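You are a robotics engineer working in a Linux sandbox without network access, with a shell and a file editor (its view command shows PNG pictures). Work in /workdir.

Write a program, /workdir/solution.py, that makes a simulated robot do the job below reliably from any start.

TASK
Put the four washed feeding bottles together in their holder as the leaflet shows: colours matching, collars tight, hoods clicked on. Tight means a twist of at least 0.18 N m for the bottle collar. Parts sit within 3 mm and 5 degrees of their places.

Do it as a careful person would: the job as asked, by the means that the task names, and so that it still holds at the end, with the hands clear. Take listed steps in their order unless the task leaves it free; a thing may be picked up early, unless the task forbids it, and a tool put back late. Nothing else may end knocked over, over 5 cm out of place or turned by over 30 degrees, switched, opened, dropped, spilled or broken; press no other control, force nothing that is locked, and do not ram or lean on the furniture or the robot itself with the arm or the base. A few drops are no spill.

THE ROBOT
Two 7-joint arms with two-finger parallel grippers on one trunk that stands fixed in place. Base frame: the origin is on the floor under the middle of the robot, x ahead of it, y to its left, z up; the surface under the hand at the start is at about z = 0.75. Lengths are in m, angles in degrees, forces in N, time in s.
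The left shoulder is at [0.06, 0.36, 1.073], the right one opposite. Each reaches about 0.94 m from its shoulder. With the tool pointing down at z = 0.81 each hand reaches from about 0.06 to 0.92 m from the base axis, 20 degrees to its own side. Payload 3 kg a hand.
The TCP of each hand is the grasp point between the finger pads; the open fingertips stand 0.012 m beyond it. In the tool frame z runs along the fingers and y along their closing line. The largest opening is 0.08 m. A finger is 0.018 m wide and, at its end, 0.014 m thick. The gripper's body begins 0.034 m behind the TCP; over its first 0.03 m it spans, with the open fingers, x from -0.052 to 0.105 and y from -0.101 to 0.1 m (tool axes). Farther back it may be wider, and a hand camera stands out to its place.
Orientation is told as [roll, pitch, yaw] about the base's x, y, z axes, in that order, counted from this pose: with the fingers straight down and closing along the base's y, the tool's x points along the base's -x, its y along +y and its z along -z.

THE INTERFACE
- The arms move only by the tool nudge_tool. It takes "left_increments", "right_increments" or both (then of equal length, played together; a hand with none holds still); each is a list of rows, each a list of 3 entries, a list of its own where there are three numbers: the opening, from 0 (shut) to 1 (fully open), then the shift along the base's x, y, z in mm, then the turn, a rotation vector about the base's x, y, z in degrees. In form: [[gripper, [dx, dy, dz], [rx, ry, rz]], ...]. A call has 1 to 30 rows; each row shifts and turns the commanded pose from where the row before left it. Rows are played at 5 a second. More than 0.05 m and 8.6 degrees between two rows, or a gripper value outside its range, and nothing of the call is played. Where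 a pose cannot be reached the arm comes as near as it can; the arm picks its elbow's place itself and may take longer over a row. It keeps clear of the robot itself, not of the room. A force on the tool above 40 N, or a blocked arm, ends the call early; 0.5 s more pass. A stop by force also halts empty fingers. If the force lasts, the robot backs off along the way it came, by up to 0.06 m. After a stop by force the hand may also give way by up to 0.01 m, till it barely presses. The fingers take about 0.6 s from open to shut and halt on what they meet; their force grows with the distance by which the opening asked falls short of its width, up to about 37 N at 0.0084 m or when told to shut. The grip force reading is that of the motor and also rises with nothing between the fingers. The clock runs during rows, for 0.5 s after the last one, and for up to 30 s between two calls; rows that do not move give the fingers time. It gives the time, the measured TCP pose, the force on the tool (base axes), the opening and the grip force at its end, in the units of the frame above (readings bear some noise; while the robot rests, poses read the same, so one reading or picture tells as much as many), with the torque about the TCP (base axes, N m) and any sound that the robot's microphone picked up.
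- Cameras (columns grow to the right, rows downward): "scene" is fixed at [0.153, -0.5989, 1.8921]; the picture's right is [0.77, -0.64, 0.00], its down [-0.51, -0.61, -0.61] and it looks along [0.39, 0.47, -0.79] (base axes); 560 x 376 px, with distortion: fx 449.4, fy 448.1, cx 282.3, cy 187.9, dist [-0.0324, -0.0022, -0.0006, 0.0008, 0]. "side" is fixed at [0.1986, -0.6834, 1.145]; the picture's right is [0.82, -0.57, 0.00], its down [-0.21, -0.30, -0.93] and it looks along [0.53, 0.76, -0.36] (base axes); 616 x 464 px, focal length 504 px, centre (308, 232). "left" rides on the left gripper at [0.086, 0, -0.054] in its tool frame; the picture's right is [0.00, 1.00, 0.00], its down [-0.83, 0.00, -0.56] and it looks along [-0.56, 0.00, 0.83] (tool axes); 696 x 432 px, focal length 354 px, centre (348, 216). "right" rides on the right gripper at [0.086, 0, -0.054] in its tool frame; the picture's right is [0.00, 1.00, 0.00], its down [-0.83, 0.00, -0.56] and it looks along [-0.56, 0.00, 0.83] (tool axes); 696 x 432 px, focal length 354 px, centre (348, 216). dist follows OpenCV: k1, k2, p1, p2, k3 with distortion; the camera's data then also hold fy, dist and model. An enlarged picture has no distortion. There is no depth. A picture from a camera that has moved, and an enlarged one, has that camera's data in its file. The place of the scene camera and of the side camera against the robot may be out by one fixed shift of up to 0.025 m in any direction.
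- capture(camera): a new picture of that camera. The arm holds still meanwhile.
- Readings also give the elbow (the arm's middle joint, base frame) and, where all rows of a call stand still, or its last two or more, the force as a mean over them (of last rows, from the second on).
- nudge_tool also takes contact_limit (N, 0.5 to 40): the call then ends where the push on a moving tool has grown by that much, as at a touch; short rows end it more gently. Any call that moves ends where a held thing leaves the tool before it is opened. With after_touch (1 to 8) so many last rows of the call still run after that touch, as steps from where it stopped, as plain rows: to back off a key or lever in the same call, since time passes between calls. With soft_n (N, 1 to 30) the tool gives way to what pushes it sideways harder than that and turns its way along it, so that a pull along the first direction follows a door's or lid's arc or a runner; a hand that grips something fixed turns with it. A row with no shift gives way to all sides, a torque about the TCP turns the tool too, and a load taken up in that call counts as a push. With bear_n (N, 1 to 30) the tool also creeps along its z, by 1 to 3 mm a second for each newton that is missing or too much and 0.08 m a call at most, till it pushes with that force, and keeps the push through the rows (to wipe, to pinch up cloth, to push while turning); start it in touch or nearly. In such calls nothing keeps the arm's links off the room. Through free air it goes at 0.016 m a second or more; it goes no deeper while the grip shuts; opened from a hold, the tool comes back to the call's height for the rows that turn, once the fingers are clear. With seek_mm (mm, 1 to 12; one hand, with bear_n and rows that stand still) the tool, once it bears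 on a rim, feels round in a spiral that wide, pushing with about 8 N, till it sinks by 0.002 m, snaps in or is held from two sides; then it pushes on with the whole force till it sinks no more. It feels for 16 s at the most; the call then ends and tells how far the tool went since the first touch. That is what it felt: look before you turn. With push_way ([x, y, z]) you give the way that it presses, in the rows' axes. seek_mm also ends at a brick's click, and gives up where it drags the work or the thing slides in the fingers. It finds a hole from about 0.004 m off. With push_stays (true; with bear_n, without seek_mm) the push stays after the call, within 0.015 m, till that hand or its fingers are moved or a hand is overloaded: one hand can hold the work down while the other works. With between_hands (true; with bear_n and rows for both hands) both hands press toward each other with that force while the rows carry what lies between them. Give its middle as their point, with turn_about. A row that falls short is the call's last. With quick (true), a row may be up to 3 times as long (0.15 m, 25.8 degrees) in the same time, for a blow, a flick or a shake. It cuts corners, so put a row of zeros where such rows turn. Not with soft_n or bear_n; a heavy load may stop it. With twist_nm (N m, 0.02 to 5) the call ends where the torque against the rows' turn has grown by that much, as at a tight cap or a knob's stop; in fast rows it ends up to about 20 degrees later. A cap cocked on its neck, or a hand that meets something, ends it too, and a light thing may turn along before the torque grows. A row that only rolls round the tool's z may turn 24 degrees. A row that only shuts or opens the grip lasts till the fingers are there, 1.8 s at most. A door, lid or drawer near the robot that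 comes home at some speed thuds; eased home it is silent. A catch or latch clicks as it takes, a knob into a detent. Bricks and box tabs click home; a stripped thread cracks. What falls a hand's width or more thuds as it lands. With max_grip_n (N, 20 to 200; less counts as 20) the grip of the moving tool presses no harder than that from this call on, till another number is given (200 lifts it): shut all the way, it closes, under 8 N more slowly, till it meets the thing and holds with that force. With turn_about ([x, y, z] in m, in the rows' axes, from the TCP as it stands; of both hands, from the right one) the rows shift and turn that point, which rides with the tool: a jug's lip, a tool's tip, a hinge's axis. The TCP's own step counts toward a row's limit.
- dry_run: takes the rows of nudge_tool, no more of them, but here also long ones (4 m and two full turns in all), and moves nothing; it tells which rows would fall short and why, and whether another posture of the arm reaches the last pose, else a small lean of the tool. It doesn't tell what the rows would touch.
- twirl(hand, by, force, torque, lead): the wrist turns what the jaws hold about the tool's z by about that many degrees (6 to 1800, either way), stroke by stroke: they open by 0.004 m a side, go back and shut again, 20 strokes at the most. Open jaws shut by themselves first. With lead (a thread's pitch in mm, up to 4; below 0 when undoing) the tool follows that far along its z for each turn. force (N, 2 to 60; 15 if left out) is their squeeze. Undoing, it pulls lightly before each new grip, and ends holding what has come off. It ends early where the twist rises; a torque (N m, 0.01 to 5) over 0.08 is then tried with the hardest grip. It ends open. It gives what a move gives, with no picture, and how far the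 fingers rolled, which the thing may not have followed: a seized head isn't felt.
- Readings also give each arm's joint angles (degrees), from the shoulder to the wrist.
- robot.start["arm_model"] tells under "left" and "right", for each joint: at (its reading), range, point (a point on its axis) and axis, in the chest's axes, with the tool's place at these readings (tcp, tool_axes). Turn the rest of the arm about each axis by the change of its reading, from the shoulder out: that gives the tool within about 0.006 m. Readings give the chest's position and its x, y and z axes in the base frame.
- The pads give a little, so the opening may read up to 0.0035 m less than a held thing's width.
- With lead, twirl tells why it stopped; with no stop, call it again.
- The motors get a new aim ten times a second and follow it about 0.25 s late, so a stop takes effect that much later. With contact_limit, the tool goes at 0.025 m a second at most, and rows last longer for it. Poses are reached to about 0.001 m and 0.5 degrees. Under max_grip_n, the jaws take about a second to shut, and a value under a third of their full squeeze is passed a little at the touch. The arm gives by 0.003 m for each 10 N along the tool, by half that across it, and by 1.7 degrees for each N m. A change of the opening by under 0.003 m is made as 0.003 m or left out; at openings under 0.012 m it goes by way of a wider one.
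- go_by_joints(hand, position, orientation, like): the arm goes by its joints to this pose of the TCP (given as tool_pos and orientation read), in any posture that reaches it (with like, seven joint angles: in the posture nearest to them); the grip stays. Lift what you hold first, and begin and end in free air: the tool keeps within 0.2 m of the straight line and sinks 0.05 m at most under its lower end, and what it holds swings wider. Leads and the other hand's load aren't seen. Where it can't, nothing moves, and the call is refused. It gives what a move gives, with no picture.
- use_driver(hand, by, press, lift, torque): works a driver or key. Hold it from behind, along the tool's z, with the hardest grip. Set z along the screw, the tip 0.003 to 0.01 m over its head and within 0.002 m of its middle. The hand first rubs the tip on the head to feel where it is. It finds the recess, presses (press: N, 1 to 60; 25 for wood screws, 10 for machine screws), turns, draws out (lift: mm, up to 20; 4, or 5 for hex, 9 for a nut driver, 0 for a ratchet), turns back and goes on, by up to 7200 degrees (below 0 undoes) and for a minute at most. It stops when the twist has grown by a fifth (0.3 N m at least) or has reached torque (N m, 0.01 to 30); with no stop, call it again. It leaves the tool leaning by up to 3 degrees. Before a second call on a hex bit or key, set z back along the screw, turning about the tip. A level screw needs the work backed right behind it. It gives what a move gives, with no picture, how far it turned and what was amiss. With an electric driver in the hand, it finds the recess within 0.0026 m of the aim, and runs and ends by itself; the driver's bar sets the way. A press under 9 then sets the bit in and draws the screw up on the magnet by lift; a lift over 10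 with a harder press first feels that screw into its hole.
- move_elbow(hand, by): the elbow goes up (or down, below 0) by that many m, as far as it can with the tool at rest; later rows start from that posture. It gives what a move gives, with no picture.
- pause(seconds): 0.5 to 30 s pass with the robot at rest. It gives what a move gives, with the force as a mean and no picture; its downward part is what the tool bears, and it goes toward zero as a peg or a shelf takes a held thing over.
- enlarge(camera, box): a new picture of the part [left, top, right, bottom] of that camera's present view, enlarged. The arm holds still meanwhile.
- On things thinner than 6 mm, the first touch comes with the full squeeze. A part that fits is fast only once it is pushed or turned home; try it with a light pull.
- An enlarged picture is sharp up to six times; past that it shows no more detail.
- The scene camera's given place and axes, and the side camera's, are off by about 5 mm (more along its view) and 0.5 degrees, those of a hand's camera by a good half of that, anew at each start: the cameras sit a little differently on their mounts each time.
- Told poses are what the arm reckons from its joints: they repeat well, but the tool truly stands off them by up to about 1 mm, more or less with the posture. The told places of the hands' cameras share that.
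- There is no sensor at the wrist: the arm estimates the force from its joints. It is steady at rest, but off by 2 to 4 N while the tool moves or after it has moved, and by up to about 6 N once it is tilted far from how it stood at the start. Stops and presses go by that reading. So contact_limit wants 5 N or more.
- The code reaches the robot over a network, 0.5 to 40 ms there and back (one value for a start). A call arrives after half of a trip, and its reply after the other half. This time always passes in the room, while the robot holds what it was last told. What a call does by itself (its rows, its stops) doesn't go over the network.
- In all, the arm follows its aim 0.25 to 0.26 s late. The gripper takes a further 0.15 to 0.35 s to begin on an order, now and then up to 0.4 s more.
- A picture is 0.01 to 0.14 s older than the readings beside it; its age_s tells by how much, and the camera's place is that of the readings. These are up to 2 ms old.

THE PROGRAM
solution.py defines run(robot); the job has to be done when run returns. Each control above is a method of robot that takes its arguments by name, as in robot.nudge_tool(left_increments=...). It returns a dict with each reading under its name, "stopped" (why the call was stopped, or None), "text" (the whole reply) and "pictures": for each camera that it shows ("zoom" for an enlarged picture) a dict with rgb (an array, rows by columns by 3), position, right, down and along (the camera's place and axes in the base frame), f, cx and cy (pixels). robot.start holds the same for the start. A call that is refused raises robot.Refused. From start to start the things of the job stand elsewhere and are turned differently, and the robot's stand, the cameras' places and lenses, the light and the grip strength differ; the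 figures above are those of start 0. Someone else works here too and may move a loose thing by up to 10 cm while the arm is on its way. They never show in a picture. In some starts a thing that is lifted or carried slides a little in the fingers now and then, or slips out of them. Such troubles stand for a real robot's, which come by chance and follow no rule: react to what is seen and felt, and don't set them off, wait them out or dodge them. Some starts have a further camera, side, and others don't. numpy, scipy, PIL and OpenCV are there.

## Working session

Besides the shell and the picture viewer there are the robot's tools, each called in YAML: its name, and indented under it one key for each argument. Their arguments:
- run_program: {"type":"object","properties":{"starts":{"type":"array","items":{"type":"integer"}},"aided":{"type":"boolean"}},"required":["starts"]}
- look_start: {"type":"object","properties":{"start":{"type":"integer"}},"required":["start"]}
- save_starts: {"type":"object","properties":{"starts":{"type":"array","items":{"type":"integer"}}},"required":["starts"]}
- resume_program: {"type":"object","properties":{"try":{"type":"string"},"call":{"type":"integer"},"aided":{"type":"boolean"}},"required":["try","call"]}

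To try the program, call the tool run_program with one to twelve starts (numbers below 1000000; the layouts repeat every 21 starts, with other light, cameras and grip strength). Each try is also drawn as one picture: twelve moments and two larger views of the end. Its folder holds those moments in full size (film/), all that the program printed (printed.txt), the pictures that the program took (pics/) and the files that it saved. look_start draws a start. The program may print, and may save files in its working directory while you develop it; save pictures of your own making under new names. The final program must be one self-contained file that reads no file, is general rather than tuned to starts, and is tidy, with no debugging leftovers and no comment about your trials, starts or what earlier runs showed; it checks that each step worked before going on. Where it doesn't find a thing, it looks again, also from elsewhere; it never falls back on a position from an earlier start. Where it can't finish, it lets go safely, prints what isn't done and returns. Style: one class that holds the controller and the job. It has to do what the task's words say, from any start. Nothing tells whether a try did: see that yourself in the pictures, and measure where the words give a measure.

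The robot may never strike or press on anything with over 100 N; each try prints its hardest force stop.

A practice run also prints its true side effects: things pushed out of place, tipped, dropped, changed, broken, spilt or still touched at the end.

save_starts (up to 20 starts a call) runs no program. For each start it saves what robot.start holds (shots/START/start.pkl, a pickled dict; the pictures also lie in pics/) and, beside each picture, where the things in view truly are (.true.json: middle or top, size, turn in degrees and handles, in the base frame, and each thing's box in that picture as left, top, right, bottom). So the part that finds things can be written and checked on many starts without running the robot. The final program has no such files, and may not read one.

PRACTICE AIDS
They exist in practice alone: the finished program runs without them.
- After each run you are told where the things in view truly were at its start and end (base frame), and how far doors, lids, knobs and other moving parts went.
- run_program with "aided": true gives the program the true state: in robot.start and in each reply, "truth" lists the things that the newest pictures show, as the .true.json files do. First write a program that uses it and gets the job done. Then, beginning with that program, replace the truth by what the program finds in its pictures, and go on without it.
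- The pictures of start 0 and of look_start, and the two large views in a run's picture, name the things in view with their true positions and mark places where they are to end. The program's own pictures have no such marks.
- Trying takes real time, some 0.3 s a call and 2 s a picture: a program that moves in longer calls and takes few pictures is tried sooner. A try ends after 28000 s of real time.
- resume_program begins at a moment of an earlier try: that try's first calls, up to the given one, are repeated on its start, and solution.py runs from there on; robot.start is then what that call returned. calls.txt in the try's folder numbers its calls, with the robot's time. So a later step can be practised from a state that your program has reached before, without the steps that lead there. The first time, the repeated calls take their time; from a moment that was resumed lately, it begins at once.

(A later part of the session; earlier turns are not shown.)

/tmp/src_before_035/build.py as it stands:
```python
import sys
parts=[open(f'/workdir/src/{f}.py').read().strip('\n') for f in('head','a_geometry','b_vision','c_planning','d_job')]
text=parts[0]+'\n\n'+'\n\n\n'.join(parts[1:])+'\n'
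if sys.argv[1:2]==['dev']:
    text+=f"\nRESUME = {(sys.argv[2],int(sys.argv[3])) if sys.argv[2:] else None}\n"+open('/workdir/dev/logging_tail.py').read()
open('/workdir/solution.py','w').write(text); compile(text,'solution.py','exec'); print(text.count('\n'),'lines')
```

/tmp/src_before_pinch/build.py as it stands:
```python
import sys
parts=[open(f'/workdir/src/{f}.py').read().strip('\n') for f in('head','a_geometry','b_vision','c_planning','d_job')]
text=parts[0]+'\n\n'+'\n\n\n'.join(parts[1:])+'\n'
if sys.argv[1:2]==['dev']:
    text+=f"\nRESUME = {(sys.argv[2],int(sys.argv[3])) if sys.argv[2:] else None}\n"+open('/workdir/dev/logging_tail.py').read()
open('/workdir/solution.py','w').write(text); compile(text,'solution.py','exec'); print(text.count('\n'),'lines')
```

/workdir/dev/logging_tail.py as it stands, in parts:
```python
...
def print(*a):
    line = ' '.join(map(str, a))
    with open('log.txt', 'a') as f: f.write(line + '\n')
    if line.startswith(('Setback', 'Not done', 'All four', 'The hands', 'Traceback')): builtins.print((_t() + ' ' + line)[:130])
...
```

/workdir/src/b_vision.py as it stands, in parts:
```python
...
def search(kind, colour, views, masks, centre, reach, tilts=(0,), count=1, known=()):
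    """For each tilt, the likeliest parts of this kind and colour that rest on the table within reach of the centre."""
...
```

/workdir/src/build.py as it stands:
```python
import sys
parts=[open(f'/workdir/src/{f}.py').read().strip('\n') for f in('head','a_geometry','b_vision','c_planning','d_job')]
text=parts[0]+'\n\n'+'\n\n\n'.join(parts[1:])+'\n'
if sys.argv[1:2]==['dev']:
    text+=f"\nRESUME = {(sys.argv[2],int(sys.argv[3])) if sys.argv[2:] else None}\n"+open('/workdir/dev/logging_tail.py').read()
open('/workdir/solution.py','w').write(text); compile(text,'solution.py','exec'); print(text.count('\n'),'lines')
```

```bash
cd /workdir; cut -c1-190 runs/044_start362/log.txt | grep -v "^  File\|^    " | head -120
```

```text
[194 t334] STEP tube wall 534 cpu 1
[194 t334]  take left tube/white [744.  298.9 754.1] t72 q0.57 slant 60 w0.015
[196 t370]    posture left [-95.0, 13.3, 117.0, 134.4, -81.6, 36.1, -82.4] [-5.7, -50.0, -0.1, 149.6, -0.2, 80.4, -5.8]
[205 t381]    stop stopped in row 5 (left hand): the force on the tool changed by as much as was asked None [0.6744, 0.3434, 0.8247] F [-1.9, 0.6, 0.7] w 0.0268
[206 t382]    stop stopped in row 2 (left hand): the force on the tool changed by as much as was asked None [0.6744, 0.3436, 0.8246] F [-2.5, 0.1, 1.5] w 0.0268
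[206 t382]    down [-0.3  0.7 10.5] F [-2.5, 0.1, 1.5] tilt 28
[208 t384]    stop stopped in row 2 (left hand): the force on the tool changed by as much as was asked None [0.6772, 0.3431, 0.8251] F [-1.5, 1.4, 2.2] w 0.0268
[209 t385]    stop stopped in row 2 (left hand): the force on the tool changed by as much as was asked None [0.6772, 0.3432, 0.8251] F [-2.3, 0.6, 2.8] w 0.0268
[209 t385]    down [ 0.6 -0.4 11. ] F [-2.3, 0.6, 2.8] tilt 28
[213 t391]    down [ 0.4 -1.1  0.5] F [-2.0, -0.1, 1.8] tilt 28
[216 t396]    seen tube/white [747.4 296.9 753.6] t71 q0.55 moved [ 3.4 -2.1 -0.1]  ERR [-0.8 -1.9 -0.2] tilt 71 tool [-26.5, -8.1, -17.7] w 0.0137 33.2
[219 t398]    held d[ 1.1 -0.5  0.8] da[0.1 0.8 0.2] q0.51 w0.0137 f32.8  ERR [-0.3 -0.7 -0.6] tilt 71
[226 t406]    held d[ 0.4  0.1 -0.2] da[-0.  -0.1 -0.1] q0.65 w0.0137 f32.6  ERR [-0.7 -1.7  1.6] tilt 1
[228 t407]    OTHER CAMERA [0.   0.   0.   0.48 0.12 0.53 0.51 0.53 0.35] [-0.2  0.7 -0. ]
[228 t407]    stack green [617.1 -46.2 760. ] d[ 0. -0.  0.] off-ring [ 0. -0.] q [0.0, 0.0]  ERR [ 0.1 -2.2  0. ] tilt 0
[231 t415]    down [0.2 0.5 1.1] F [-3.1, -0.4, 2.3] tilt 59
[236 t421]    stack green [616.9 -44.9 760. ] d[-0.2  1.3 -0. ] off-ring [-0.2  0.3] q [0.0, 0.61]  ERR [-1.1 -0.9  0. ] tilt 0
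[236 t421]    seated tube/white [617.  -46.5 806.9] t1 q0.42 off [ 0.1 -1.6  0.9]  ERR [-0.9 -1.9  0.9] tilt 0
[236 t421] STEP tube wall 723 cpu 46
[236 t421]  take left tube/white [434.3 462.2 762. ] t78 q0.64 slant 90 w0.015
[245 t452]    down [ 0.1 -0.2 -0.3] F [-1.7, 1.2, 2.3] tilt 17
[248 t456]    seen tube/white [437.1 464.1 761.9] t77 q0.50 moved [2.7 2.1 0.2]  ERR [ 1.  -1.2  0.9] tilt 78 tool [12.2, 12.9, 41.1] w 0.013 32.4
[251 t458]    held d[0. 0. 0.] da[0. 0. 0.] q0.17 w0.013 f32.9  ERR [ 0.9 -0.4  1.7] tilt 78
[251 t458]  set down tube/white [530.   85.3 753.9] t78 q0.00
[256 t465]    held d[0. 0. 0.] da[0. 0. 0.] q0.16 w0.013 f33.6  ERR [-0.1 -0.9  1. ] tilt 79
[258 t468]    down [ 0.  -1.   0.8] F [-1.9, 0.6, 5.6] tilt 13
[261 t473] STEP tube wall 825 cpu 64
[261 t473]  take right tube/white [530.   85.3 753.9] t78 q0.00 slant 60 w0.015
[263 t488]    posture left [20.4, -53.1, -18.9, 148.8, -15.0, 83.3, 10.5] [-5.8, -50.0, 0.0, 149.6, -0.1, 80.3, -5.9]
[272 t502]    down [-0.2 -0.1  0. ] F [-0.7, 0.8, 1.5] tilt 18
[275 t506]    seen tube/white [533.4  87.  753.8] t78 q0.70 moved [ 3.3  1.8 -0.2]  ERR [-1.8 -0.2  0.3] tilt 79 tool [-4.1, -18.2, 19.4] w 0.0129 32.7
[278 t509]    held d[-0.8  0.1 -0.3] da[-0.  -0.4 -0. ] q0.60 w0.0129 f33.2  ERR [-0.8 -0.3  0.4] tilt 79
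[285 t518]    held d[-1.1 -0.1 -0.6] da[ 0. -0.  0.] q0.52 w0.0128 f33.4  ERR [-0.6  1.1  0.8] tilt 0
[285 t518]    stack yellow [613.7  33.8 760. ] d[-0.1  0.8  0. ] off-ring [ 0. -0.] q [0.0, 0.0]  ERR [-0.3 -0.2 -0. ] tilt 0
[288 t526]    down [ 0.6 -0.   0.8] F [1.6, 1.0, 2.7] tilt 60
[293 t532]    stack yellow [613.2  34.  760. ] d[-0.5  0.3 -0. ] off-ring [-0.1  0. ] q [0.0, 0.76]  ERR [-0.8  0.  -0. ] tilt 0
[293 t532]    seated tube/white [613.7  33.5 806.8] t0 q0.59 off [ 0.5 -0.5  0.8]  ERR [-0.5  0.4  0.8] tilt 0
[293 t532] STEP tube wall 938 cpu 76
[293 t532]  take left tube/white [610.4 352.4 762.4] t78 q0.55 slant 104 w0.008 MAKESHIFT [0.97 0.   0.24] low 0.0
[305 t582]    down [-0.1 -0.  -0.5] F [-1.1, 1.2, 3.0] tilt 26
[306 t584]    seen tube/white [611.2 352.2 762.6] t78 q0.66 moved [ 0.7 -0.3 -0.1]  ERR [ 0.1 -1.8  1.1] tilt 79 tool [0.0, 26.4, 85.7] w 0.0065 32.8
[309 t586]    held d[-0.   0.2 -0.1] da[-0.  -0.4  0.1] q0.78 w0.0065 f32.9  ERR [-0.2 -1.9  0.9] tilt 79
[309 t586]  set down tube/white [432.4  32.9 753.9] t78 q0.00
[316 t597]    held d[-1.7 -0.8 -0.5] da[ 0.1 -0.3 -0.4] q0.60 w0.0065 f32.6  ERR [-0.4 -0.5  0.4] tilt 78
[318 t600]    down [ 0.1 -0.3 -0.4] F [-1.2, -0.8, 1.7] tilt 27
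[321 t605] STEP tube wall 1145 cpu 181
[321 t605]  take left tube/white [432.4  32.9 753.9] t78 q0.00 slant 45 w0.015
[332 t625]    down [-0.4  0.  -0.2] F [-1.3, 0.9, 1.9] tilt 34
[335 t630]    seen tube/white [432.1  28.  754.2] t79 q0.35 moved [-0.5 -4.8 -0.3]  ERR [0.3 0.2 0.2] tilt 78 tool [-4.5, -33.6, -85.7] w 0.0129 32.8
[338 t632]    held d[ 0.3 -0.7  0.9] da[0.2 0.4 0.2] q0.51 w0.0129 f33.0  ERR [ 0.  -0.5 -0.7] tilt 78
[345 t640]    held d[-5.6  0.7 -5.9] da[-0.2 -5.3 -0.2] q0.45 w0.0129 f32.9  ERR [-1.6 -2.9  0.5] tilt 1
[345 t640]    stack blue [609.5 111.2 760. ] d[-0.4 -0.9  0. ] off-ring [-0.2 -0. ] q [0.25, 0.38]  ERR [-1.5 -0.8  0. ] tilt 0
[348 t648]    down [-0.4 -0.   1.8] F [0.1, -1.0, 4.5] tilt 50
[353 t654]    stack blue [609.8 110.6 760. ] d[ 0.3 -0.6  0. ] off-ring [-0.3 -0.1] q [0.55, 0.52]  ERR [-1.2 -1.4  0. ] tilt 0
[353 t654]    seated tube/white [609.4 111.2 807.1] t0 q0.37 off [-0.4  0.6  1.1]  ERR [-0.5 -0.7  1.1] tilt 0
[353 t654] STEP teat wall 1230 cpu 189
[353 t654]  take right teat/amber [ 807.  -293.4  750.2] t0 q0.63 slant 0 w0.025
[363 t676]    down [-0.1 -0.6 -0.8] F [-1.3, 1.1, 1.1] tilt 0
[364 t678]    seen teat/amber [ 807.3 -293.2  750.2] t0 q0.65 moved [0.4 0.1 0. ]  ERR [-0.6 -0.2 -0. ] tilt 0 tool [-0.2, -0.1, 30.0] w 0.0178 13.2
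[367 t680]    held d[ 0.4 -0.  -0.4] da[-0.  0.  0.] q0.56 w0.0179 f13.7  ERR [-0.  -0.2  1. ] tilt 0
[372 t686]    held d[-0.1  0.4  0.1] da[ 0.  0. -0.] q0.55 w0.0178 f13.6  ERR [-0.6 -0.4  0.7] tilt 0
[372 t686]    stack green [617.2 -43.2 760. ] d[0.5 2.1 0. ] off-ring [-0.1  0.9] q [0.54, 0.48, 0.25]  ERR [-0.8  0.8  0. ] tilt 0
[375 t691]    down [-0.1  0.5  0.8] F [-1.0, -0.8, 3.8] tilt 0
[377 t694]    down [ 0.6 -0.2  0. ] F [-1.9, 1.3, 1.5] tilt 0
[382 t699]    stack green [616.5 -43.6 760. ] d[-0.7 -0.4 -0. ] off-ring [-0.3  0.8] q [0.65, 0.48, 0.25]  ERR [-0.5  0.4  0. ] tilt 0
[382 t699]    seated teat/amber [616.8 -43.6 874.8] t0 q0.67 off [ 0.2  0.  -0.2]  ERR [-0.2  0.4 -0.4] tilt 0
[382 t699] STEP teat wall 1317 cpu 195
[382 t699]  take right teat/amber [ 464.2 -130.9  758.4] t1 q0.68 slant 0 w0.025
[391 t715]    down [ 0.1 -0.5  0.3] F [-1.0, 0.9, 1.7] tilt 0
[392 t716]    seen teat/amber [ 464.3 -130.9  758.4] t0 q0.64 moved [ 0.3 -0.2  0. ]  ERR [-0.7 -0.   0.2] tilt 0 tool [0.2, -0.3, 30.1] w 0.018 15.2
[395 t719]    held d[-0.3  0.  -0. ] da[ 0.  0. -0.] q0.68 w0.018 f15.3  ERR [-0.4 -0.2  0.2] tilt 0
[400 t724]    held d[-0.1  0.2  0.1] da[ 0.  0. -0.] q0.70 w0.018 f15.4  ERR [-0.7  0.   0.3] tilt 1
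[400 t724]    stack yellow [614.   34.1 760. ] d[0.5 0.4 0. ] off-ring [0.  0.2] q [0.53, 0.63, 0.18]  ERR [-0.   0.1  0. ] tilt 0
[403 t728]    down [0.5 0.2 0.7] F [-1.8, 0.7, 2.8] tilt 0
[405 t731]    down [-0.5 -0.2 -0.4] F [0.6, 1.4, 2.1] tilt 0
[410 t737]    stack yellow [613.7  34.  760. ] d[-0.3 -0.1  0. ] off-ring [-0.   0.2] q [0.49, 0.59, 0.15]  ERR [-0.3  0.   0. ] tilt 0
[410 t737]    seated teat/amber [613.   33.9 874.7] t0 q0.60 off [-0.7 -0.1 -0.3]  ERR [ 0.1 -0.1 -0.6] tilt 0
[410 t737] STEP teat wall 1386 cpu 200
[410 t737]  take right teat/amber [ 504.1 -321.8  758.9] t1 q0.68 slant 0 w0.025
[419 t752]    down [ 0.3 -0.2  0.1] F [0.0, 0.4, 1.6] tilt 0
[420 t754]    seen teat/amber [ 504.2 -321.8  758.8] t0 q0.63 moved [-0.1 -0.2 -0.2]  ERR [-0.9  0.2  0.5] tilt 1 tool [0.2, -0.2, 14.8] w 0.0181 13.9
[423 t757]    held d[ 0.3  0.2 -0.4] da[0. 0. 0.] q0.56 w0.0179 f13.7  ERR [-1.4  0.3  1.3] tilt 1
[428 t764]    held d[-0.2  0.1  0.3] da[0. 0. 0.] q0.65 w0.0179 f13.3  ERR [-1.5  0.6  1. ] tilt 1
[428 t764]    stack blue [610.1 112.5 760. ] d[ 0.1  0.7 -0. ] off-ring [-0.3  0.1] q [0.36, 0.58, 0.28]  ERR [-0.9  0.5  0. ] tilt 0
[431 t768]    down [0.2 0.2 0.4] F [-1.2, -0.2, 3.3] tilt 0
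[433 t771]    down [-0.4 -0.6 -0. ] F [-1.7, 1.0, 1.4] tilt 0
[438 t776]    stack blue [610.1 112.4 760. ] d[-0.  -0.1  0. ] off-ring [-0.2  0.3] q [0.49, 0.57, 0.14]  ERR [-0.9  0.4  0. ] tilt 0
[438 t776]    seated teat/amber [609.1 112.3 874.8] t0 q0.57 off [-0.9 -0.1 -0.2]  ERR [-0.8  0.3 -0.4] tilt 0
[438 t776] STEP teat wall 1462 cpu 205
[438 t776]  take left teat/amber [ 574.2 -137.8  758.9] t1 q0.59 slant 0 w0.025
[448 t797]    down [-0.1  0.5  1.1] F [-1.5, -0.5, 3.8] tilt 1
[449 t799]    seen teat/amber [ 573.2 -139.8  758.9] t1 q0.54 moved [-1.3 -1.8  0. ]  ERR [-2.  -0.9  0.7] tilt 0 tool [0.2, -0.3, 14.8] w 0.018 13.1
[452 t802]    held d[ 0.3 -0.6  0. ] da[0. 0. 0.] q0.38 w0.0179 f13.1  ERR [-2.3 -1.2  0.2] tilt 0
[457 t808]    held d[-0.1 -0.4  0.2] da[0. 0. 0.] q0.39 w0.0179 f12.3  ERR [-2.2 -1.4  0.8] tilt 1
[457 t808]    stack pink [606.7 187.7 760. ] d[-0.7 -2.3 -0. ] off-ring [ 0.5 -0.2] q [0.22, 0.47, 0.49]  ERR [-1.3 -1.3 -0. ] tilt 0
[460 t812]    down [-0.4  0.9 -0.1] F [-1.4, 0.0, 3.2] tilt 1
[462 t815]    down [-0.1 -0.3  0.1] F [-1.6, 0.4, 0.4] tilt 1
[467 t821]    stack pink [606.4 187.8 760. ] d[-0.2  0.1  0. ] off-ring [ 0.6 -0.2] q [0.26, 0.42, 0.13]  ERR [-1.6 -2.2 -0. ] tilt 0
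[467 t821]    seated teat/amber [606.8 187.7 874.6] t0 q0.52 off [ 0.3 -0.1 -0.4]  ERR [-1.3 -1.3 -0.7] tilt 0
[467 t821] STEP collar wall 1538 cpu 209
Traceback (most recent call last):
KeyboardInterrupt

[467 t821] END wall 1538 cpu 209
```

```bash
cd /workdir; python3 - <<'EOF'
import glob,re,numpy as np,collections
C=collections.Counter()
for f in sorted(glob.glob('/workdir/runs/0[34]?_*/log.txt')):
    t=open(f).read()
    c=[np.array(x.split(),float) for x in re.findall(r'SURVEY \[(.*?)\]',t)]
    room=[np.array(x.split(),float) for x in re.findall(r'ROOM \[(.*?)\]',t)]
    if len(c)>1:
        d=np.linalg.norm(np.diff(c,axis=0),axis=1)
        if d.max()>.045 or (d[1:]>.01).any(): print(f,d.round(3),room[:1])
    if re.search('/04[02]_',f):
        for s in re.findall(r'Setback: (.*)',t): C[re.sub('pink|blue|yellow|green|left|right(?= hand| arm)','X',s)[:70]]+=1
for k,v in C.most_common(): print(v,k)
EOF
sed -i 's/> 5400/> 6000/' dev/logging_tail.py; rm -f dev/STOP_AT; python3 src/build.py dev
```

```text
/workdir/runs/037_start324/log.txt [0.051 0.024 0.    0.    0.    0.    0.    0.   ] [array([-23. , -10.1,  -0. ])]
/workdir/runs/037_start328/log.txt [0.056 0.011 0.    0.    0.    0.    0.    0.   ] [array([  1.3, -10.1,   0. ])]
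/workdir/runs/037_start335/log.txt [0.065 0.024 0.    0.    0.    0.    0.    0.   ] [array([ 10.4, -22.2,  -0. ])]
/workdir/runs/038_start109/log.txt [0.06 0.  ] []
14 a tube is not to be seen
11 the X hand missed the white tube
8 there is no way to move the white tube
6 the holder is not where it was
6 the teat is not in the X hand
3 the amber teat is not where it was
2 the white tube is not where it was
2 the teat does not sit right on the X place
2 the tube does not sit right on the X place
1 the bottle is not in the X hand
1 the teat does not show on the X bottle
1 the X hand has no room at the white tube
1 the X hood is not where it was
1 the tube is not in the X hand
2071 lines
```

run_program:
  starts: [379,380,381,384,385,388,389,392,394,395,396,397]
  aided: true

```text
start 379: the program ran to its end; ended at 1767 s after 981 calls; force stops 0; side effects: none; picture: runs/045_start379/film.png
truly, at the start (base frame, m): bottle holder middle [0.624, 0.031, 0.767], turned -91.0 degrees; feeding bottle middle [0.615, 0.337, 0.814], turned -94.0 degrees; vent tube middle [0.527, 0.425, 0.77], turned 97.0 degrees; rubber teat middle [0.451, -0.195, 0.777], turned -87.0 degrees; feeding bottle middle [0.415, 0.285, 0.814], turned 26.0 degrees; vent tube middle [0.531, 0.286, 0.77], turned -84.0 degrees; rubber teat middle [0.559, -0.357, 0.777], turned -171.0 degrees; feeding bottle middle [0.706, 0.403, 0.814], turned -31.0 degrees; vent tube middle [0.634, 0.444, 0.767], turned 12.0 degrees; rubber teat middle [0.64, -0.311, 0.777], turned 9.0 degrees; feeding bottle middle [0.447, 0.438, 0.814], turned 172.0 degrees; vent tube middle [0.781, 0.322, 0.791], turned -53.0 degrees; rubber teat middle [0.703, -0.326, 0.777], turned 70.0 degrees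; bottle collar middle [0.535, -0.267, 0.768], turned -87.0 degrees; bottle hood middle [0.836, -0.259, 0.773], turned 72.0 degrees; bottle collar middle [0.691, -0.226, 0.768], turned 82.0 degrees
truly, at the end (base frame, m): bottle holder middle [0.625, 0.022, 0.767], turned -91.0 degrees; feeding bottle middle [0.628, 0.139, 0.816], turned 106.0 degrees; vent tube middle [0.625, -0.017, 0.847], turned 61.0 degrees; rubber teat middle [0.625, -0.017, 0.894], turned -126.0 degrees; feeding bottle middle [0.627, 0.061, 0.816], turned -84.0 degrees; vent tube middle [0.628, 0.139, 0.847], turned 109.0 degrees; rubber teat middle [0.624, -0.094, 0.894], turned 21.0 degrees; feeding bottle middle [0.625, -0.017, 0.816], turned -75.0 degrees; vent tube middle [0.624, -0.094, 0.847], turned -158.0 degrees; rubber teat middle [0.627, 0.061, 0.894], turned -43.0 degrees; feeding bottle middle [0.624, -0.094, 0.816], turned 29.0 degrees; vent tube middle [0.627, 0.061, 0.847], turned -105.0 degrees; rubber teat middle [0.628, 0.139, 0.894], turned -93.0 degrees; bottle collar middle [0.628, 0.139, 0.871], turned -121.0 degrees; bottle hood middle [0.628, 0.139, 0.898], turned 72.0 degrees; bottle collar middle [0.627, 0.061, 0.871], turned -173.0 degrees
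[510 t880] Setback: the right hand missed the green collar
[981 t1767] All four bottles are put together.

start 380: the program ran to its end; ended at 1609 s after 898 calls; force stops 0; side effects: none; picture: runs/045_start380/film.png
truly, at the start (base frame, m): bottle holder middle [0.702, 0.13, 0.767], turned -94.0 degrees; feeding bottle middle [0.725, 0.443, 0.814], turned -90.0 degrees; vent tube middle [0.598, 0.355, 0.77], turned -1.0 degrees; rubber teat middle [0.514, -0.123, 0.774], turned -101.0 degrees; feeding bottle middle [0.529, 0.507, 0.814], turned -103.0 degrees; vent tube middle [0.655, 0.505, 0.77], turned 150.0 degrees; rubber teat middle [0.645, -0.088, 0.777], turned -90.0 degrees; feeding bottle middle [0.905, 0.32, 0.803], turned -175.0 degrees; vent tube middle [0.604, 0.498, 0.77], turned -93.0 degrees; rubber teat middle [0.615, -0.319, 0.769], turned 61.0 degrees; feeding bottle middle [0.608, 0.424, 0.814], turned 41.0 degrees; vent tube middle [0.868, 0.392, 0.791], turned -95.0 degrees; rubber teat middle [0.763, -0.066, 0.777], turned -26.0 degrees; bottle collar middle [0.638, -0.153, 0.768], turned 160.0 degrees; bottle hood middle [0.853, -0.146, 0.78], turned 88.0 degrees; bottle collar middle [0.917, -0.285, 0.76], turned 102.0 degrees
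truly, at the end (base frame, m): bottle holder middle [0.704, 0.118, 0.767], turned -86.0 degrees; feeding bottle middle [0.695, 0.235, 0.816], turned 109.0 degrees; vent tube middle [0.695, 0.235, 0.847], turned -178.0 degrees; rubber teat middle [0.694, 0.235, 0.894], turned 94.0 degrees; feeding bottle middle [0.7, 0.156, 0.816], turned 94.0 degrees; vent tube middle [0.706, 0.079, 0.847], turned -15.0 degrees; rubber teat middle [0.7, 0.157, 0.894], turned 100.0 degrees; feeding bottle middle [0.706, 0.079, 0.816], turned 19.0 degrees; vent tube middle [0.712, 0.001, 0.847], turned 165.0 degrees; rubber teat middle [0.706, 0.079, 0.894], turned -92.0 degrees; feeding bottle middle [0.713, 0.001, 0.816], turned -150.0 degrees; vent tube middle [0.7, 0.157, 0.847], turned 101.0 degrees; rubber teat middle [0.712, 0.001, 0.894], turned 163.0 degrees; bottle collar middle [0.695, 0.235, 0.871], turned 124.0 degrees; bottle hood middle [0.695, 0.235, 0.898], turned 88.0 degrees; bottle collar middle [0.7, 0.156, 0.871], turned 70.0 degrees
[898 t1609] All four bottles are put together.

start 381: the program ran to its end; ended at 1669 s after 939 calls; force stops 0; side effects: none; picture: runs/045_start381/film.png
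truly, at the start (base frame, m): bottle holder middle [0.657, 0.031, 0.767], turned -91.0 degrees; feeding bottle middle [0.631, 0.446, 0.814], turned 156.0 degrees; vent tube middle [0.399, 0.464, 0.765], turned 56.0 degrees; rubber teat middle [0.433, -0.226, 0.777], turned -8.0 degrees; feeding bottle middle [0.436, 0.324, 0.814], turned -155.0 degrees; vent tube middle [0.541, 0.456, 0.77], turned 51.0 degrees; rubber teat middle [0.491, -0.211, 0.777], turned 11.0 degrees; feeding bottle middle [0.709, 0.347, 0.814], turned 33.0 degrees; vent tube middle [0.623, 0.383, 0.77], turned 13.0 degrees; rubber teat middle [0.648, -0.194, 0.777], turned -48.0 degrees; feeding bottle middle [0.53, 0.374, 0.814], turned -83.0 degrees; vent tube middle [0.792, 0.355, 0.791], turned 31.0 degrees; rubber teat middle [0.734, -0.163, 0.777], turned 73.0 degrees; bottle collar middle [0.556, -0.271, 0.768], turned 171.0 degrees; bottle hood middle [0.761, -0.351, 0.779], turned -55.0 degrees; bottle collar middle [0.753, -0.266, 0.766], turned -71.0 degrees
truly, at the end (base frame, m): bottle holder middle [0.658, 0.031, 0.767], turned -91.0 degrees; feeding bottle middle [0.66, 0.148, 0.816], turned 1.0 degrees; vent tube middle [0.657, -0.007, 0.847], turned -83.0 degrees; rubber teat middle [0.659, 0.069, 0.894], turned -171.0 degrees; feeding bottle middle [0.658, 0.07, 0.816], turned 45.0 degrees; vent tube middle [0.656, -0.086, 0.847], turned -82.0 degrees; rubber teat middle [0.66, 0.147, 0.894], turned -146.0 degrees; feeding bottle middle [0.657, -0.007, 0.816], turned -128.0 degrees; vent tube middle [0.66, 0.147, 0.847], turned -6.0 degrees; rubber teat middle [0.657, -0.007, 0.894], turned 159.0 degrees; feeding bottle middle [0.656, -0.085, 0.816], turned 117.0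 degrees; vent tube middle [0.658, 0.07, 0.847], turned -141.0 degrees; rubber teat middle [0.656, -0.086, 0.894], turned -81.0 degrees; bottle collar middle [0.66, 0.148, 0.871], turned 140.0 degrees; bottle hood middle [0.66, 0.148, 0.898], turned -10.0 degrees; bottle collar middle [0.658, 0.07, 0.871], turned -121.0 degrees
[627 t1081] Setback: the left hand does not reach [0.66  0.15  0.952]
[939 t1669] All four bottles are put together.

start 384: the program ran to its end; ended at 1728 s after 965 calls; force stops 0; side effects: none; picture: runs/045_start384/film.png
truly, at the start (base frame, m): bottle holder middle [0.582, -0.021, 0.767], turned -70.0 degrees; feeding bottle middle [0.526, 0.368, 0.814], turned 54.0 degrees; vent tube middle [0.451, 0.218, 0.77], turned -136.0 degrees; rubber teat middle [0.415, -0.238, 0.777], turned -90.0 degrees; feeding bottle middle [0.421, 0.321, 0.814], turned -92.0 degrees; vent tube middle [0.55, 0.257, 0.77], turned 97.0 degrees; rubber teat middle [0.534, -0.474, 0.769], turned 115.0 degrees; feeding bottle middle [0.684, 0.382, 0.814], turned -40.0 degrees; vent tube middle [0.544, 0.182, 0.768], turned 179.0 degrees; rubber teat middle [0.415, -0.397, 0.777], turned -85.0 degrees; feeding bottle middle [0.495, 0.293, 0.814], turned -90.0 degrees; vent tube middle [0.706, 0.258, 0.791], turned -63.0 degrees; rubber teat middle [0.687, -0.244, 0.777], turned -1.0 degrees; bottle collar middle [0.676, -0.463, 0.764], turned -93.0 degrees; bottle hood middle [0.655, -0.398, 0.781], turned -90.0 degrees; bottle collar middle [0.709, -0.323, 0.765], turned 24.0 degrees
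truly, at the end (base frame, m): bottle holder middle [0.593, -0.027, 0.767], turned -74.0 degrees; feeding bottle middle [0.561, 0.085, 0.816], turned -109.0 degrees; vent tube middle [0.604, -0.064, 0.847], turned 102.0 degrees; rubber teat middle [0.624, -0.138, 0.894], turned 106.0 degrees; feeding bottle middle [0.582, 0.011, 0.816], turned 49.0 degrees; vent tube middle [0.561, 0.086, 0.847], turned -38.0 degrees; rubber teat middle [0.561, 0.086, 0.894], turned 11.0 degrees; feeding bottle middle [0.603, -0.064, 0.816], turned 158.0 degrees; vent tube middle [0.624, -0.138, 0.847], turned 47.0 degrees; rubber teat middle [0.582, 0.012, 0.894], turned 103.0 degrees; feeding bottle middle [0.624, -0.139, 0.816], turned 111.0 degrees; vent tube middle [0.582, 0.011, 0.847], turned 138.0 degrees; rubber teat middle [0.604, -0.064, 0.894], turned -179.0 degrees; bottle collar middle [0.561, 0.085, 0.871], turned -86.0 degrees; bottle hood middle [0.561, 0.085, 0.898], turned -90.0 degrees; bottle collar middle [0.582, 0.011, 0.871], turned -44.0 degrees
[283 t521] Setback: the left hand was stopped in row 19 (left hand): the arm was blocked; the commanded pose is now the measured o
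[965 t1728] All four bottles are put together.

start 385: the program ran to its end; ended at 1622 s after 890 calls; force stops 0; side effects: none; picture: runs/045_start385/film.png
truly, at the start (base frame, m): bottle holder middle [0.626, 0.024, 0.767], turned -81.0 degrees; feeding bottle middle [0.675, 0.343, 0.814], turned -90.0 degrees; vent tube middle [0.468, 0.286, 0.791], turned 1.0 degrees; rubber teat middle [0.533, -0.2, 0.777], turned 83.0 degrees; feeding bottle middle [0.564, 0.365, 0.814], turned -90.0 degrees; vent tube middle [0.557, 0.257, 0.77], turned 33.0 degrees; rubber teat middle [0.477, -0.191, 0.777], turned -105.0 degrees; feeding bottle middle [0.718, 0.422, 0.814], turned 21.0 degrees; vent tube middle [0.484, 0.415, 0.77], turned 3.0 degrees; rubber teat middle [0.675, -0.188, 0.777], turned -90.0 degrees; feeding bottle middle [0.621, 0.439, 0.814], turned -38.0 degrees; vent tube middle [0.805, 0.219, 0.791], turned 174.0 degrees; rubber teat middle [0.886, -0.226, 0.769], turned 173.0 degrees; bottle collar middle [0.595, -0.265, 0.768], turned -90.0 degrees; bottle hood middle [0.918, -0.359, 0.773], turned 76.0 degrees; bottle collar middle [0.778, -0.267, 0.768], turned -90.0 degrees
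truly, at the end (base frame, m): bottle holder middle [0.629, 0.025, 0.767], turned -81.0 degrees; feeding bottle middle [0.611, 0.14, 0.816], turned -140.0 degrees; vent tube middle [0.645, -0.091, 0.847], turned -159.0 degrees; rubber teat middle [0.622, 0.063, 0.894], turned -85.0 degrees; feeding bottle middle [0.622, 0.063, 0.816], turned 93.0 degrees; vent tube middle [0.611, 0.139, 0.847], turned -11.0 degrees; rubber teat middle [0.645, -0.092, 0.894], turned 93.0 degrees; feeding bottle middle [0.634, -0.014, 0.816], turned -26.0 degrees; vent tube middle [0.622, 0.063, 0.847], turned 172.0 degrees; rubber teat middle [0.634, -0.014, 0.894], turned -139.0 degrees; feeding bottle middle [0.645, -0.091, 0.816], turned 132.0 degrees; vent tube middle [0.634, -0.014, 0.847], turned 130.0 degrees; rubber teat middle [0.611, 0.139, 0.894], turned 138.0 degrees; bottle collar middle [0.611, 0.14, 0.871], turned -16.0 degrees; bottle hood middle [0.611, 0.14, 0.898], turned 46.0 degrees; bottle collar middle [0.622, 0.063, 0.871], turned -158.0 degrees
[890 t1622] All four bottles are put together.

start 388: the program ran to its end; ended at 1799 s after 993 calls; force stops 0; side effects: none; picture: runs/045_start388/film.png
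truly, at the start (base frame, m): bottle holder middle [0.606, 0.081, 0.767], turned -90.0 degrees; feeding bottle middle [0.6, 0.416, 0.814], turned -121.0 degrees; vent tube middle [0.502, 0.465, 0.77], turned 104.0 degrees; rubber teat middle [0.455, -0.136, 0.777], turned -90.0 degrees; feeding bottle middle [0.512, 0.347, 0.814], turned -107.0 degrees; vent tube middle [0.416, 0.329, 0.767], turned 121.0 degrees; rubber teat middle [0.535, -0.136, 0.777], turned -90.0 degrees; feeding bottle middle [0.713, 0.395, 0.814], turned 179.0 degrees; vent tube middle [0.408, 0.499, 0.766], turned 77.0 degrees; rubber teat middle [0.615, -0.136, 0.777], turned -90.0 degrees; feeding bottle middle [0.611, 0.5, 0.814], turned -4.0 degrees; vent tube middle [0.821, 0.296, 0.762], turned -125.0 degrees; rubber teat middle [0.829, -0.213, 0.769], turned -94.0 degrees; bottle collar middle [0.535, -0.213, 0.768], turned -90.0 degrees; bottle hood middle [0.693, -0.333, 0.781], turned -127.0 degrees; bottle collar middle [0.735, -0.105, 0.765], turned -89.0 degrees
truly, at the end (base frame, m): bottle holder middle [0.607, 0.081, 0.767], turned -90.0 degrees; feeding bottle middle [0.608, 0.197, 0.816], turned 71.0 degrees; vent tube middle [0.606, 0.12, 0.847], turned -36.0 degrees; rubber teat middle [0.606, 0.12, 0.894], turned 107.0 degrees; feeding bottle middle [0.606, 0.12, 0.816], turned 86.0 degrees; vent tube middle [0.609, 0.197, 0.847], turned 54.0 degrees; rubber teat middle [0.609, 0.197, 0.894], turned 105.0 degrees; feeding bottle middle [0.606, 0.042, 0.816], turned 123.0 degrees; vent tube middle [0.605, -0.036, 0.847], turned -56.0 degrees; rubber teat middle [0.604, -0.036, 0.894], turned 116.0 degrees; feeding bottle middle [0.605, -0.036, 0.816], turned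 -146.0 degrees; vent tube middle [0.606, 0.041, 0.847], turned 42.0 degrees; rubber teat middle [0.606, 0.041, 0.894], turned -138.0 degrees; bottle collar middle [0.608, 0.197, 0.871], turned -59.0 degrees; bottle hood middle [0.608, 0.197, 0.898], turned -112.0 degrees; bottle collar middle [0.606, 0.12, 0.871], turned -134.0 degrees
[132 t218] Setback: the bottle is not in the left hand
[993 t1799] All four bottles are put together.

start 389: the program ran to its end; ended at 1845 s after 1047 calls; force stops 0; side effects: none; picture: runs/045_start389/film.png
truly, at the start (base frame, m): bottle holder middle [0.641, -0.023, 0.767], turned -80.0 degrees; feeding bottle middle [0.63, 0.306, 0.814], turned -92.0 degrees; vent tube middle [0.42, 0.322, 0.765], turned -94.0 degrees; rubber teat middle [0.425, -0.267, 0.775], turned -99.0 degrees; feeding bottle middle [0.551, 0.27, 0.814], turned 91.0 degrees; vent tube middle [0.459, 0.366, 0.768], turned -93.0 degrees; rubber teat middle [0.601, -0.247, 0.777], turned 118.0 degrees; feeding bottle middle [0.746, 0.319, 0.814], turned 133.0 degrees; vent tube middle [0.662, 0.415, 0.766], turned -54.0 degrees; rubber teat middle [0.626, -0.319, 0.777], turned 61.0 degrees; feeding bottle middle [0.538, 0.341, 0.814], turned -86.0 degrees; vent tube middle [0.687, 0.229, 0.77], turned 143.0 degrees; rubber teat middle [0.741, -0.253, 0.777], turned -98.0 degrees; bottle collar middle [0.583, -0.473, 0.764], turned -97.0 degrees; bottle hood middle [0.868, -0.412, 0.773], turned -34.0 degrees; bottle collar middle [0.716, -0.359, 0.768], turned 111.0 degrees
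truly, at the end (base frame, m): bottle holder middle [0.643, -0.021, 0.767], turned -80.0 degrees; feeding bottle middle [0.623, 0.095, 0.816], turned 109.0 degrees; vent tube middle [0.663, -0.134, 0.847], turned 17.0 degrees; rubber teat middle [0.623, 0.094, 0.894], turned 45.0 degrees; feeding bottle middle [0.635, 0.017, 0.816], turned 40.0 degrees; vent tube middle [0.649, -0.059, 0.847], turned -26.0 degrees; rubber teat middle [0.649, -0.059, 0.894], turned -57.0 degrees; feeding bottle middle [0.649, -0.059, 0.816], turned -25.0 degrees; vent tube middle [0.623, 0.094, 0.847], turned 173.0 degrees; rubber teat middle [0.635, 0.017, 0.894], turned 4.0 degrees; feeding bottle middle [0.663, -0.135, 0.816], turned 112.0 degrees; vent tube middle [0.635, 0.017, 0.847], turned 85.0 degrees; rubber teat middle [0.663, -0.134, 0.894], turned 99.0 degrees; bottle collar middle [0.623, 0.095, 0.871], turned -72.0 degrees; bottle hood middle [0.623, 0.095, 0.898], turned -64.0 degrees; bottle collar middle [0.635, 0.017, 0.871], turned -161.0 degrees
[177 t294] Setback: the tube does not sit right on the pink place
[570 t961] Setback: the teat does not show on the yellow bottle
[1047 t1845] All four bottles are put together.

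start 392: the program ran to its end; ended at 1533 s after 873 calls; force stops 0; side effects: none; picture: runs/045_start392/film.png
truly, at the start (base frame, m): bottle holder middle [0.682, 0.025, 0.767], turned -82.0 degrees; feeding bottle middle [0.742, 0.313, 0.814], turned 80.0 degrees; vent tube middle [0.562, 0.441, 0.768], turned 4.0 degrees; rubber teat middle [0.565, -0.188, 0.777], turned -90.0 degrees; feeding bottle middle [0.571, 0.351, 0.814], turned -88.0 degrees; vent tube middle [0.632, 0.269, 0.77], turned 156.0 degrees; rubber teat middle [0.645, -0.188, 0.777], turned -90.0 degrees; feeding bottle middle [0.905, 0.322, 0.806], turned -118.0 degrees; vent tube middle [0.659, 0.427, 0.77], turned 168.0 degrees; rubber teat middle [0.725, -0.188, 0.777], turned -90.0 degrees; feeding bottle middle [0.744, 0.433, 0.814], turned 149.0 degrees; vent tube middle [0.85, 0.407, 0.766], turned -50.0 degrees; rubber teat middle [0.827, -0.198, 0.777], turned 15.0 degrees; bottle collar middle [0.645, -0.281, 0.768], turned 176.0 degrees; bottle hood middle [0.935, -0.282, 0.773], turned -2.0 degrees; bottle collar middle [0.795, -0.296, 0.768], turned 73.0 degrees
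truly, at the end (base frame, m): bottle holder middle [0.683, 0.027, 0.767], turned -82.0 degrees; feeding bottle middle [0.667, 0.142, 0.816], turned -80.0 degrees; vent tube middle [0.667, 0.141, 0.847], turned -161.0 degrees; rubber teat middle [0.666, 0.142, 0.894], turned 104.0 degrees; feeding bottle middle [0.677, 0.066, 0.816], turned 110.0 degrees; vent tube middle [0.677, 0.066, 0.847], turned -18.0 degrees; rubber teat middle [0.689, -0.011, 0.894], turned 92.0 degrees; feeding bottle middle [0.688, -0.011, 0.816], turned 138.0 degrees; vent tube middle [0.699, -0.089, 0.847], turned -50.0 degrees; rubber teat middle [0.699, -0.089, 0.894], turned 96.0 degrees; feeding bottle middle [0.699, -0.089, 0.816], turned -16.0 degrees; vent tube middle [0.689, -0.011, 0.847], turned 156.0 degrees; rubber teat middle [0.677, 0.066, 0.894], turned -145.0 degrees; bottle collar middle [0.667, 0.142, 0.871], turned 126.0 degrees; bottle hood middle [0.667, 0.142, 0.898], turned -33.0 degrees; bottle collar middle [0.677, 0.066, 0.871], turned 49.0 degrees
[873 t1533] All four bottles are put together.

start 394: the program ran to its end; ended at 1655 s after 928 calls; force stops 0; side effects: none; picture: runs/045_start394/film.png
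truly, at the start (base frame, m): bottle holder middle [0.604, 0.077, 0.767], turned -95.0 degrees; feeding bottle middle [0.631, 0.342, 0.814], turned 107.0 degrees; vent tube middle [0.552, 0.423, 0.77], turned 87.0 degrees; rubber teat middle [0.435, -0.136, 0.777], turned -2.0 degrees; feeding bottle middle [0.436, 0.382, 0.814], turned -82.0 degrees; vent tube middle [0.524, 0.296, 0.77], turned 173.0 degrees; rubber teat middle [0.522, -0.13, 0.777], turned -20.0 degrees; feeding bottle middle [0.737, 0.271, 0.814], turned -81.0 degrees; vent tube middle [0.629, 0.476, 0.77], turned 180.0 degrees; rubber teat middle [0.588, -0.126, 0.777], turned 169.0 degrees; feeding bottle middle [0.431, 0.461, 0.814], turned 90.0 degrees; vent tube middle [0.764, 0.447, 0.791], turned 10.0 degrees; rubber teat middle [0.881, -0.277, 0.769], turned 15.0 degrees; bottle collar middle [0.545, -0.215, 0.768], turned -90.0 degrees; bottle hood middle [0.692, -0.132, 0.781], turned 99.0 degrees; bottle collar middle [0.742, -0.225, 0.768], turned 81.0 degrees
truly, at the end (base frame, m): bottle holder middle [0.603, 0.069, 0.767], turned -91.0 degrees; feeding bottle middle [0.603, 0.185, 0.816], turned -53.0 degrees; vent tube middle [0.604, 0.185, 0.847], turned -46.0 degrees; rubber teat middle [0.602, 0.028, 0.894], turned -160.0 degrees; feeding bottle middle [0.603, 0.107, 0.816], turned 103.0 degrees; vent tube middle [0.604, 0.107, 0.847], turned -27.0 degrees; rubber teat middle [0.604, 0.185, 0.894], turned -172.0 degrees; feeding bottle middle [0.602, 0.029, 0.816], turned 121.0 degrees; vent tube middle [0.602, -0.048, 0.847], turned -52.0 degrees; rubber teat middle [0.602, -0.048, 0.894], turned 9.0 degrees; feeding bottle middle [0.601, -0.048, 0.816], turned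 -73.0 degrees; vent tube middle [0.602, 0.028, 0.847], turned -150.0 degrees; rubber teat middle [0.604, 0.107, 0.894], turned -152.0 degrees; bottle collar middle [0.603, 0.185, 0.871], turned -80.0 degrees; bottle hood middle [0.603, 0.185, 0.898], turned 69.0 degrees; bottle collar middle [0.603, 0.107, 0.871], turned 38.0 degrees
[598 t1035] Setback: the pink collar is not where it was
[928 t1655] All four bottles are put together.

start 395: the program ran to its end; ended at 1778 s after 966 calls; force stops 0; side effects: none; picture: runs/045_start395/film.png
truly, at the start (base frame, m): bottle holder middle [0.679, 0.087, 0.767], turned -81.0 degrees; feeding bottle middle [0.744, 0.487, 0.814], turned 76.0 degrees; vent tube middle [0.514, 0.353, 0.765], turned 120.0 degrees; rubber teat middle [0.565, -0.138, 0.777], turned -90.0 degrees; feeding bottle middle [0.588, 0.464, 0.814], turned -12.0 degrees; vent tube middle [0.638, 0.332, 0.77], turned 114.0 degrees; rubber teat middle [0.667, -0.136, 0.777], turned -5.0 degrees; feeding bottle middle [0.873, 0.26, 0.806], turned 116.0 degrees; vent tube middle [0.722, 0.314, 0.807], turned -88.0 degrees; rubber teat middle [0.725, -0.138, 0.777], turned -90.0 degrees; feeding bottle middle [0.746, 0.379, 0.814], turned 174.0 degrees; vent tube middle [0.9, 0.348, 0.791], turned 40.0 degrees; rubber teat middle [0.831, -0.127, 0.777], turned 40.0 degrees; bottle collar middle [0.638, -0.262, 0.768], turned 128.0 degrees; bottle hood middle [0.805, -0.298, 0.781], turned -90.0 degrees; bottle collar middle [0.92, -0.285, 0.76], turned -58.0 degrees
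truly, at the end (base frame, m): bottle holder middle [0.681, 0.088, 0.767], turned -81.0 degrees; feeding bottle middle [0.663, 0.202, 0.816], turned 31.0 degrees; vent tube middle [0.664, 0.202, 0.847], turned 94.0 degrees; rubber teat middle [0.663, 0.203, 0.894], turned -144.0 degrees; feeding bottle middle [0.675, 0.126, 0.816], turned -29.0 degrees; vent tube middle [0.675, 0.127, 0.847], turned 68.0 degrees; rubber teat middle [0.686, 0.049, 0.894], turned -177.0 degrees; feeding bottle middle [0.686, 0.049, 0.816], turned 9.0 degrees; vent tube middle [0.698, -0.028, 0.847], turned 62.0 degrees; rubber teat middle [0.699, -0.028, 0.894], turned 104.0 degrees; feeding bottle middle [0.698, -0.028, 0.816], turned 0.0 degrees; vent tube middle [0.686, 0.049, 0.847], turned -146.0 degrees; rubber teat middle [0.675, 0.127, 0.894], turned -24.0 degrees; bottle collar middle [0.663, 0.202, 0.871], turned -58.0 degrees; bottle hood middle [0.663, 0.202, 0.898], turned -89.0 degrees; bottle collar middle [0.675, 0.126, 0.871], turned -15.0 degrees
[282 t490] Setback: the amber teat is not where it was
[966 t1778] All four bottles are put together.

start 396: the program ran to its end; ended at 1782 s after 990 calls; force stops 0; side effects: none; picture: runs/045_start396/film.png
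truly, at the start (base frame, m): bottle holder middle [0.732, 0.082, 0.767], turned -78.0 degrees; feeding bottle middle [0.721, 0.353, 0.814], turned 41.0 degrees; vent tube middle [0.532, 0.346, 0.766], turned 139.0 degrees; rubber teat middle [0.573, -0.375, 0.769], turned 36.0 degrees; feeding bottle middle [0.547, 0.429, 0.814], turned 76.0 degrees; vent tube middle [0.63, 0.302, 0.806], turned -79.0 degrees; rubber teat middle [0.66, -0.293, 0.777], turned 95.0 degrees; feeding bottle middle [0.811, 0.448, 0.814], turned -1.0 degrees; vent tube middle [0.619, 0.377, 0.77], turned 5.0 degrees; rubber teat middle [0.725, -0.138, 0.777], turned -90.0 degrees; feeding bottle middle [0.656, 0.492, 0.814], turned 43.0 degrees; vent tube middle [0.897, 0.428, 0.791], turned 35.0 degrees; rubber teat middle [0.924, -0.295, 0.769], turned -99.0 degrees; bottle collar middle [0.645, -0.215, 0.768], turned -90.0 degrees; bottle hood middle [0.785, -0.329, 0.781], turned 118.0 degrees; bottle collar middle [0.901, -0.201, 0.76], turned 8.0 degrees
truly, at the end (base frame, m): bottle holder middle [0.733, 0.081, 0.767], turned -78.0 degrees; feeding bottle middle [0.708, 0.195, 0.816], turned -121.0 degrees; vent tube middle [0.741, 0.043, 0.847], turned -44.0 degrees; rubber teat middle [0.741, 0.043, 0.894], turned -123.0 degrees; feeding bottle middle [0.725, 0.119, 0.816], turned -93.0 degrees; vent tube middle [0.707, 0.195, 0.847], turned 120.0 degrees; rubber teat middle [0.758, -0.032, 0.894], turned -62.0 degrees; feeding bottle middle [0.742, 0.043, 0.816], turned -164.0 degrees; vent tube middle [0.758, -0.033, 0.847], turned -51.0 degrees; rubber teat middle [0.707, 0.195, 0.894], turned 116.0 degrees; feeding bottle middle [0.758, -0.033, 0.816], turned -117.0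 degrees; vent tube middle [0.725, 0.119, 0.847], turned -134.0 degrees; rubber teat middle [0.725, 0.119, 0.894], turned 89.0 degrees; bottle collar middle [0.708, 0.195, 0.871], turned -144.0 degrees; bottle hood middle [0.708, 0.195, 0.898], turned 87.0 degrees; bottle collar middle [0.725, 0.119, 0.871], turned -20.0 degrees
[361 t607] Setback: the left hand has no room at the amber teat
[827 t1503] Setback: the green hood is not where it was
[990 t1782] All four bottles are put together.

start 397: the program ran to its end; ended at 1677 s after 950 calls; force stops 0; side effects: none; picture: runs/045_start397/film.png
truly, at the start (base frame, m): bottle holder middle [0.702, -0.076, 0.767], turned -81.0 degrees; feeding bottle middle [0.706, 0.311, 0.814], turned 102.0 degrees; vent tube middle [0.59, 0.337, 0.765], turned -17.0 degrees; rubber teat middle [0.565, -0.288, 0.777], turned -90.0 degrees; feeding bottle middle [0.565, 0.243, 0.814], turned -90.0 degrees; vent tube middle [0.625, 0.348, 0.766], turned -13.0 degrees; rubber teat middle [0.675, -0.287, 0.777], turned 84.0 degrees; feeding bottle middle [0.779, 0.241, 0.814], turned 74.0 degrees; vent tube middle [0.685, 0.224, 0.77], turned -46.0 degrees; rubber teat middle [0.737, -0.287, 0.777], turned -84.0 degrees; feeding bottle middle [0.65, 0.22, 0.814], turned 25.0 degrees; vent tube middle [0.847, 0.103, 0.791], turned 122.0 degrees; rubber teat middle [0.812, -0.264, 0.777], turned -174.0 degrees; bottle collar middle [0.715, -0.371, 0.768], turned 61.0 degrees; bottle hood middle [0.93, -0.397, 0.773], turned 97.0 degrees; bottle collar middle [0.805, -0.365, 0.768], turned -90.0 degrees
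truly, at the end (base frame, m): bottle holder middle [0.704, -0.074, 0.767], turned -81.0 degrees; feeding bottle middle [0.686, 0.041, 0.816], turned 47.0 degrees; rubber teat middle [0.686, 0.042, 0.894], turned -142.0 degrees; feeding bottle middle [0.697, -0.035, 0.816], turned 82.0 degrees; vent tube middle [0.708, -0.112, 0.847], turned 12.0 degrees; rubber teat middle [0.708, -0.112, 0.894], turned -67.0 degrees; feeding bottle middle [0.709, -0.112, 0.816], turned -98.0 degrees; vent tube middle [0.697, -0.035, 0.847], turned 84.0 degrees; rubber teat middle [0.721, -0.189, 0.894], turned 114.0 degrees; feeding bottle middle [0.721, -0.188, 0.816], turned -120.0 degrees; vent tube middle [0.686, 0.042, 0.847], turned 68.0 degrees; rubber teat middle [0.698, -0.036, 0.894], turned 24.0 degrees; bottle collar middle [0.686, 0.041, 0.871], turned 161.0 degrees; bottle hood middle [0.686, 0.041, 0.898], turned 68.0 degrees; bottle collar middle [0.697, -0.035, 0.871], turned -99.0 degrees; bottle hood middle [0.697, -0.035, 0.898], turned -120.0 degrees
[525 t890] Setback: the teat does not show on the yellow bottle
[950 t1677] All four bottles are put together.
```

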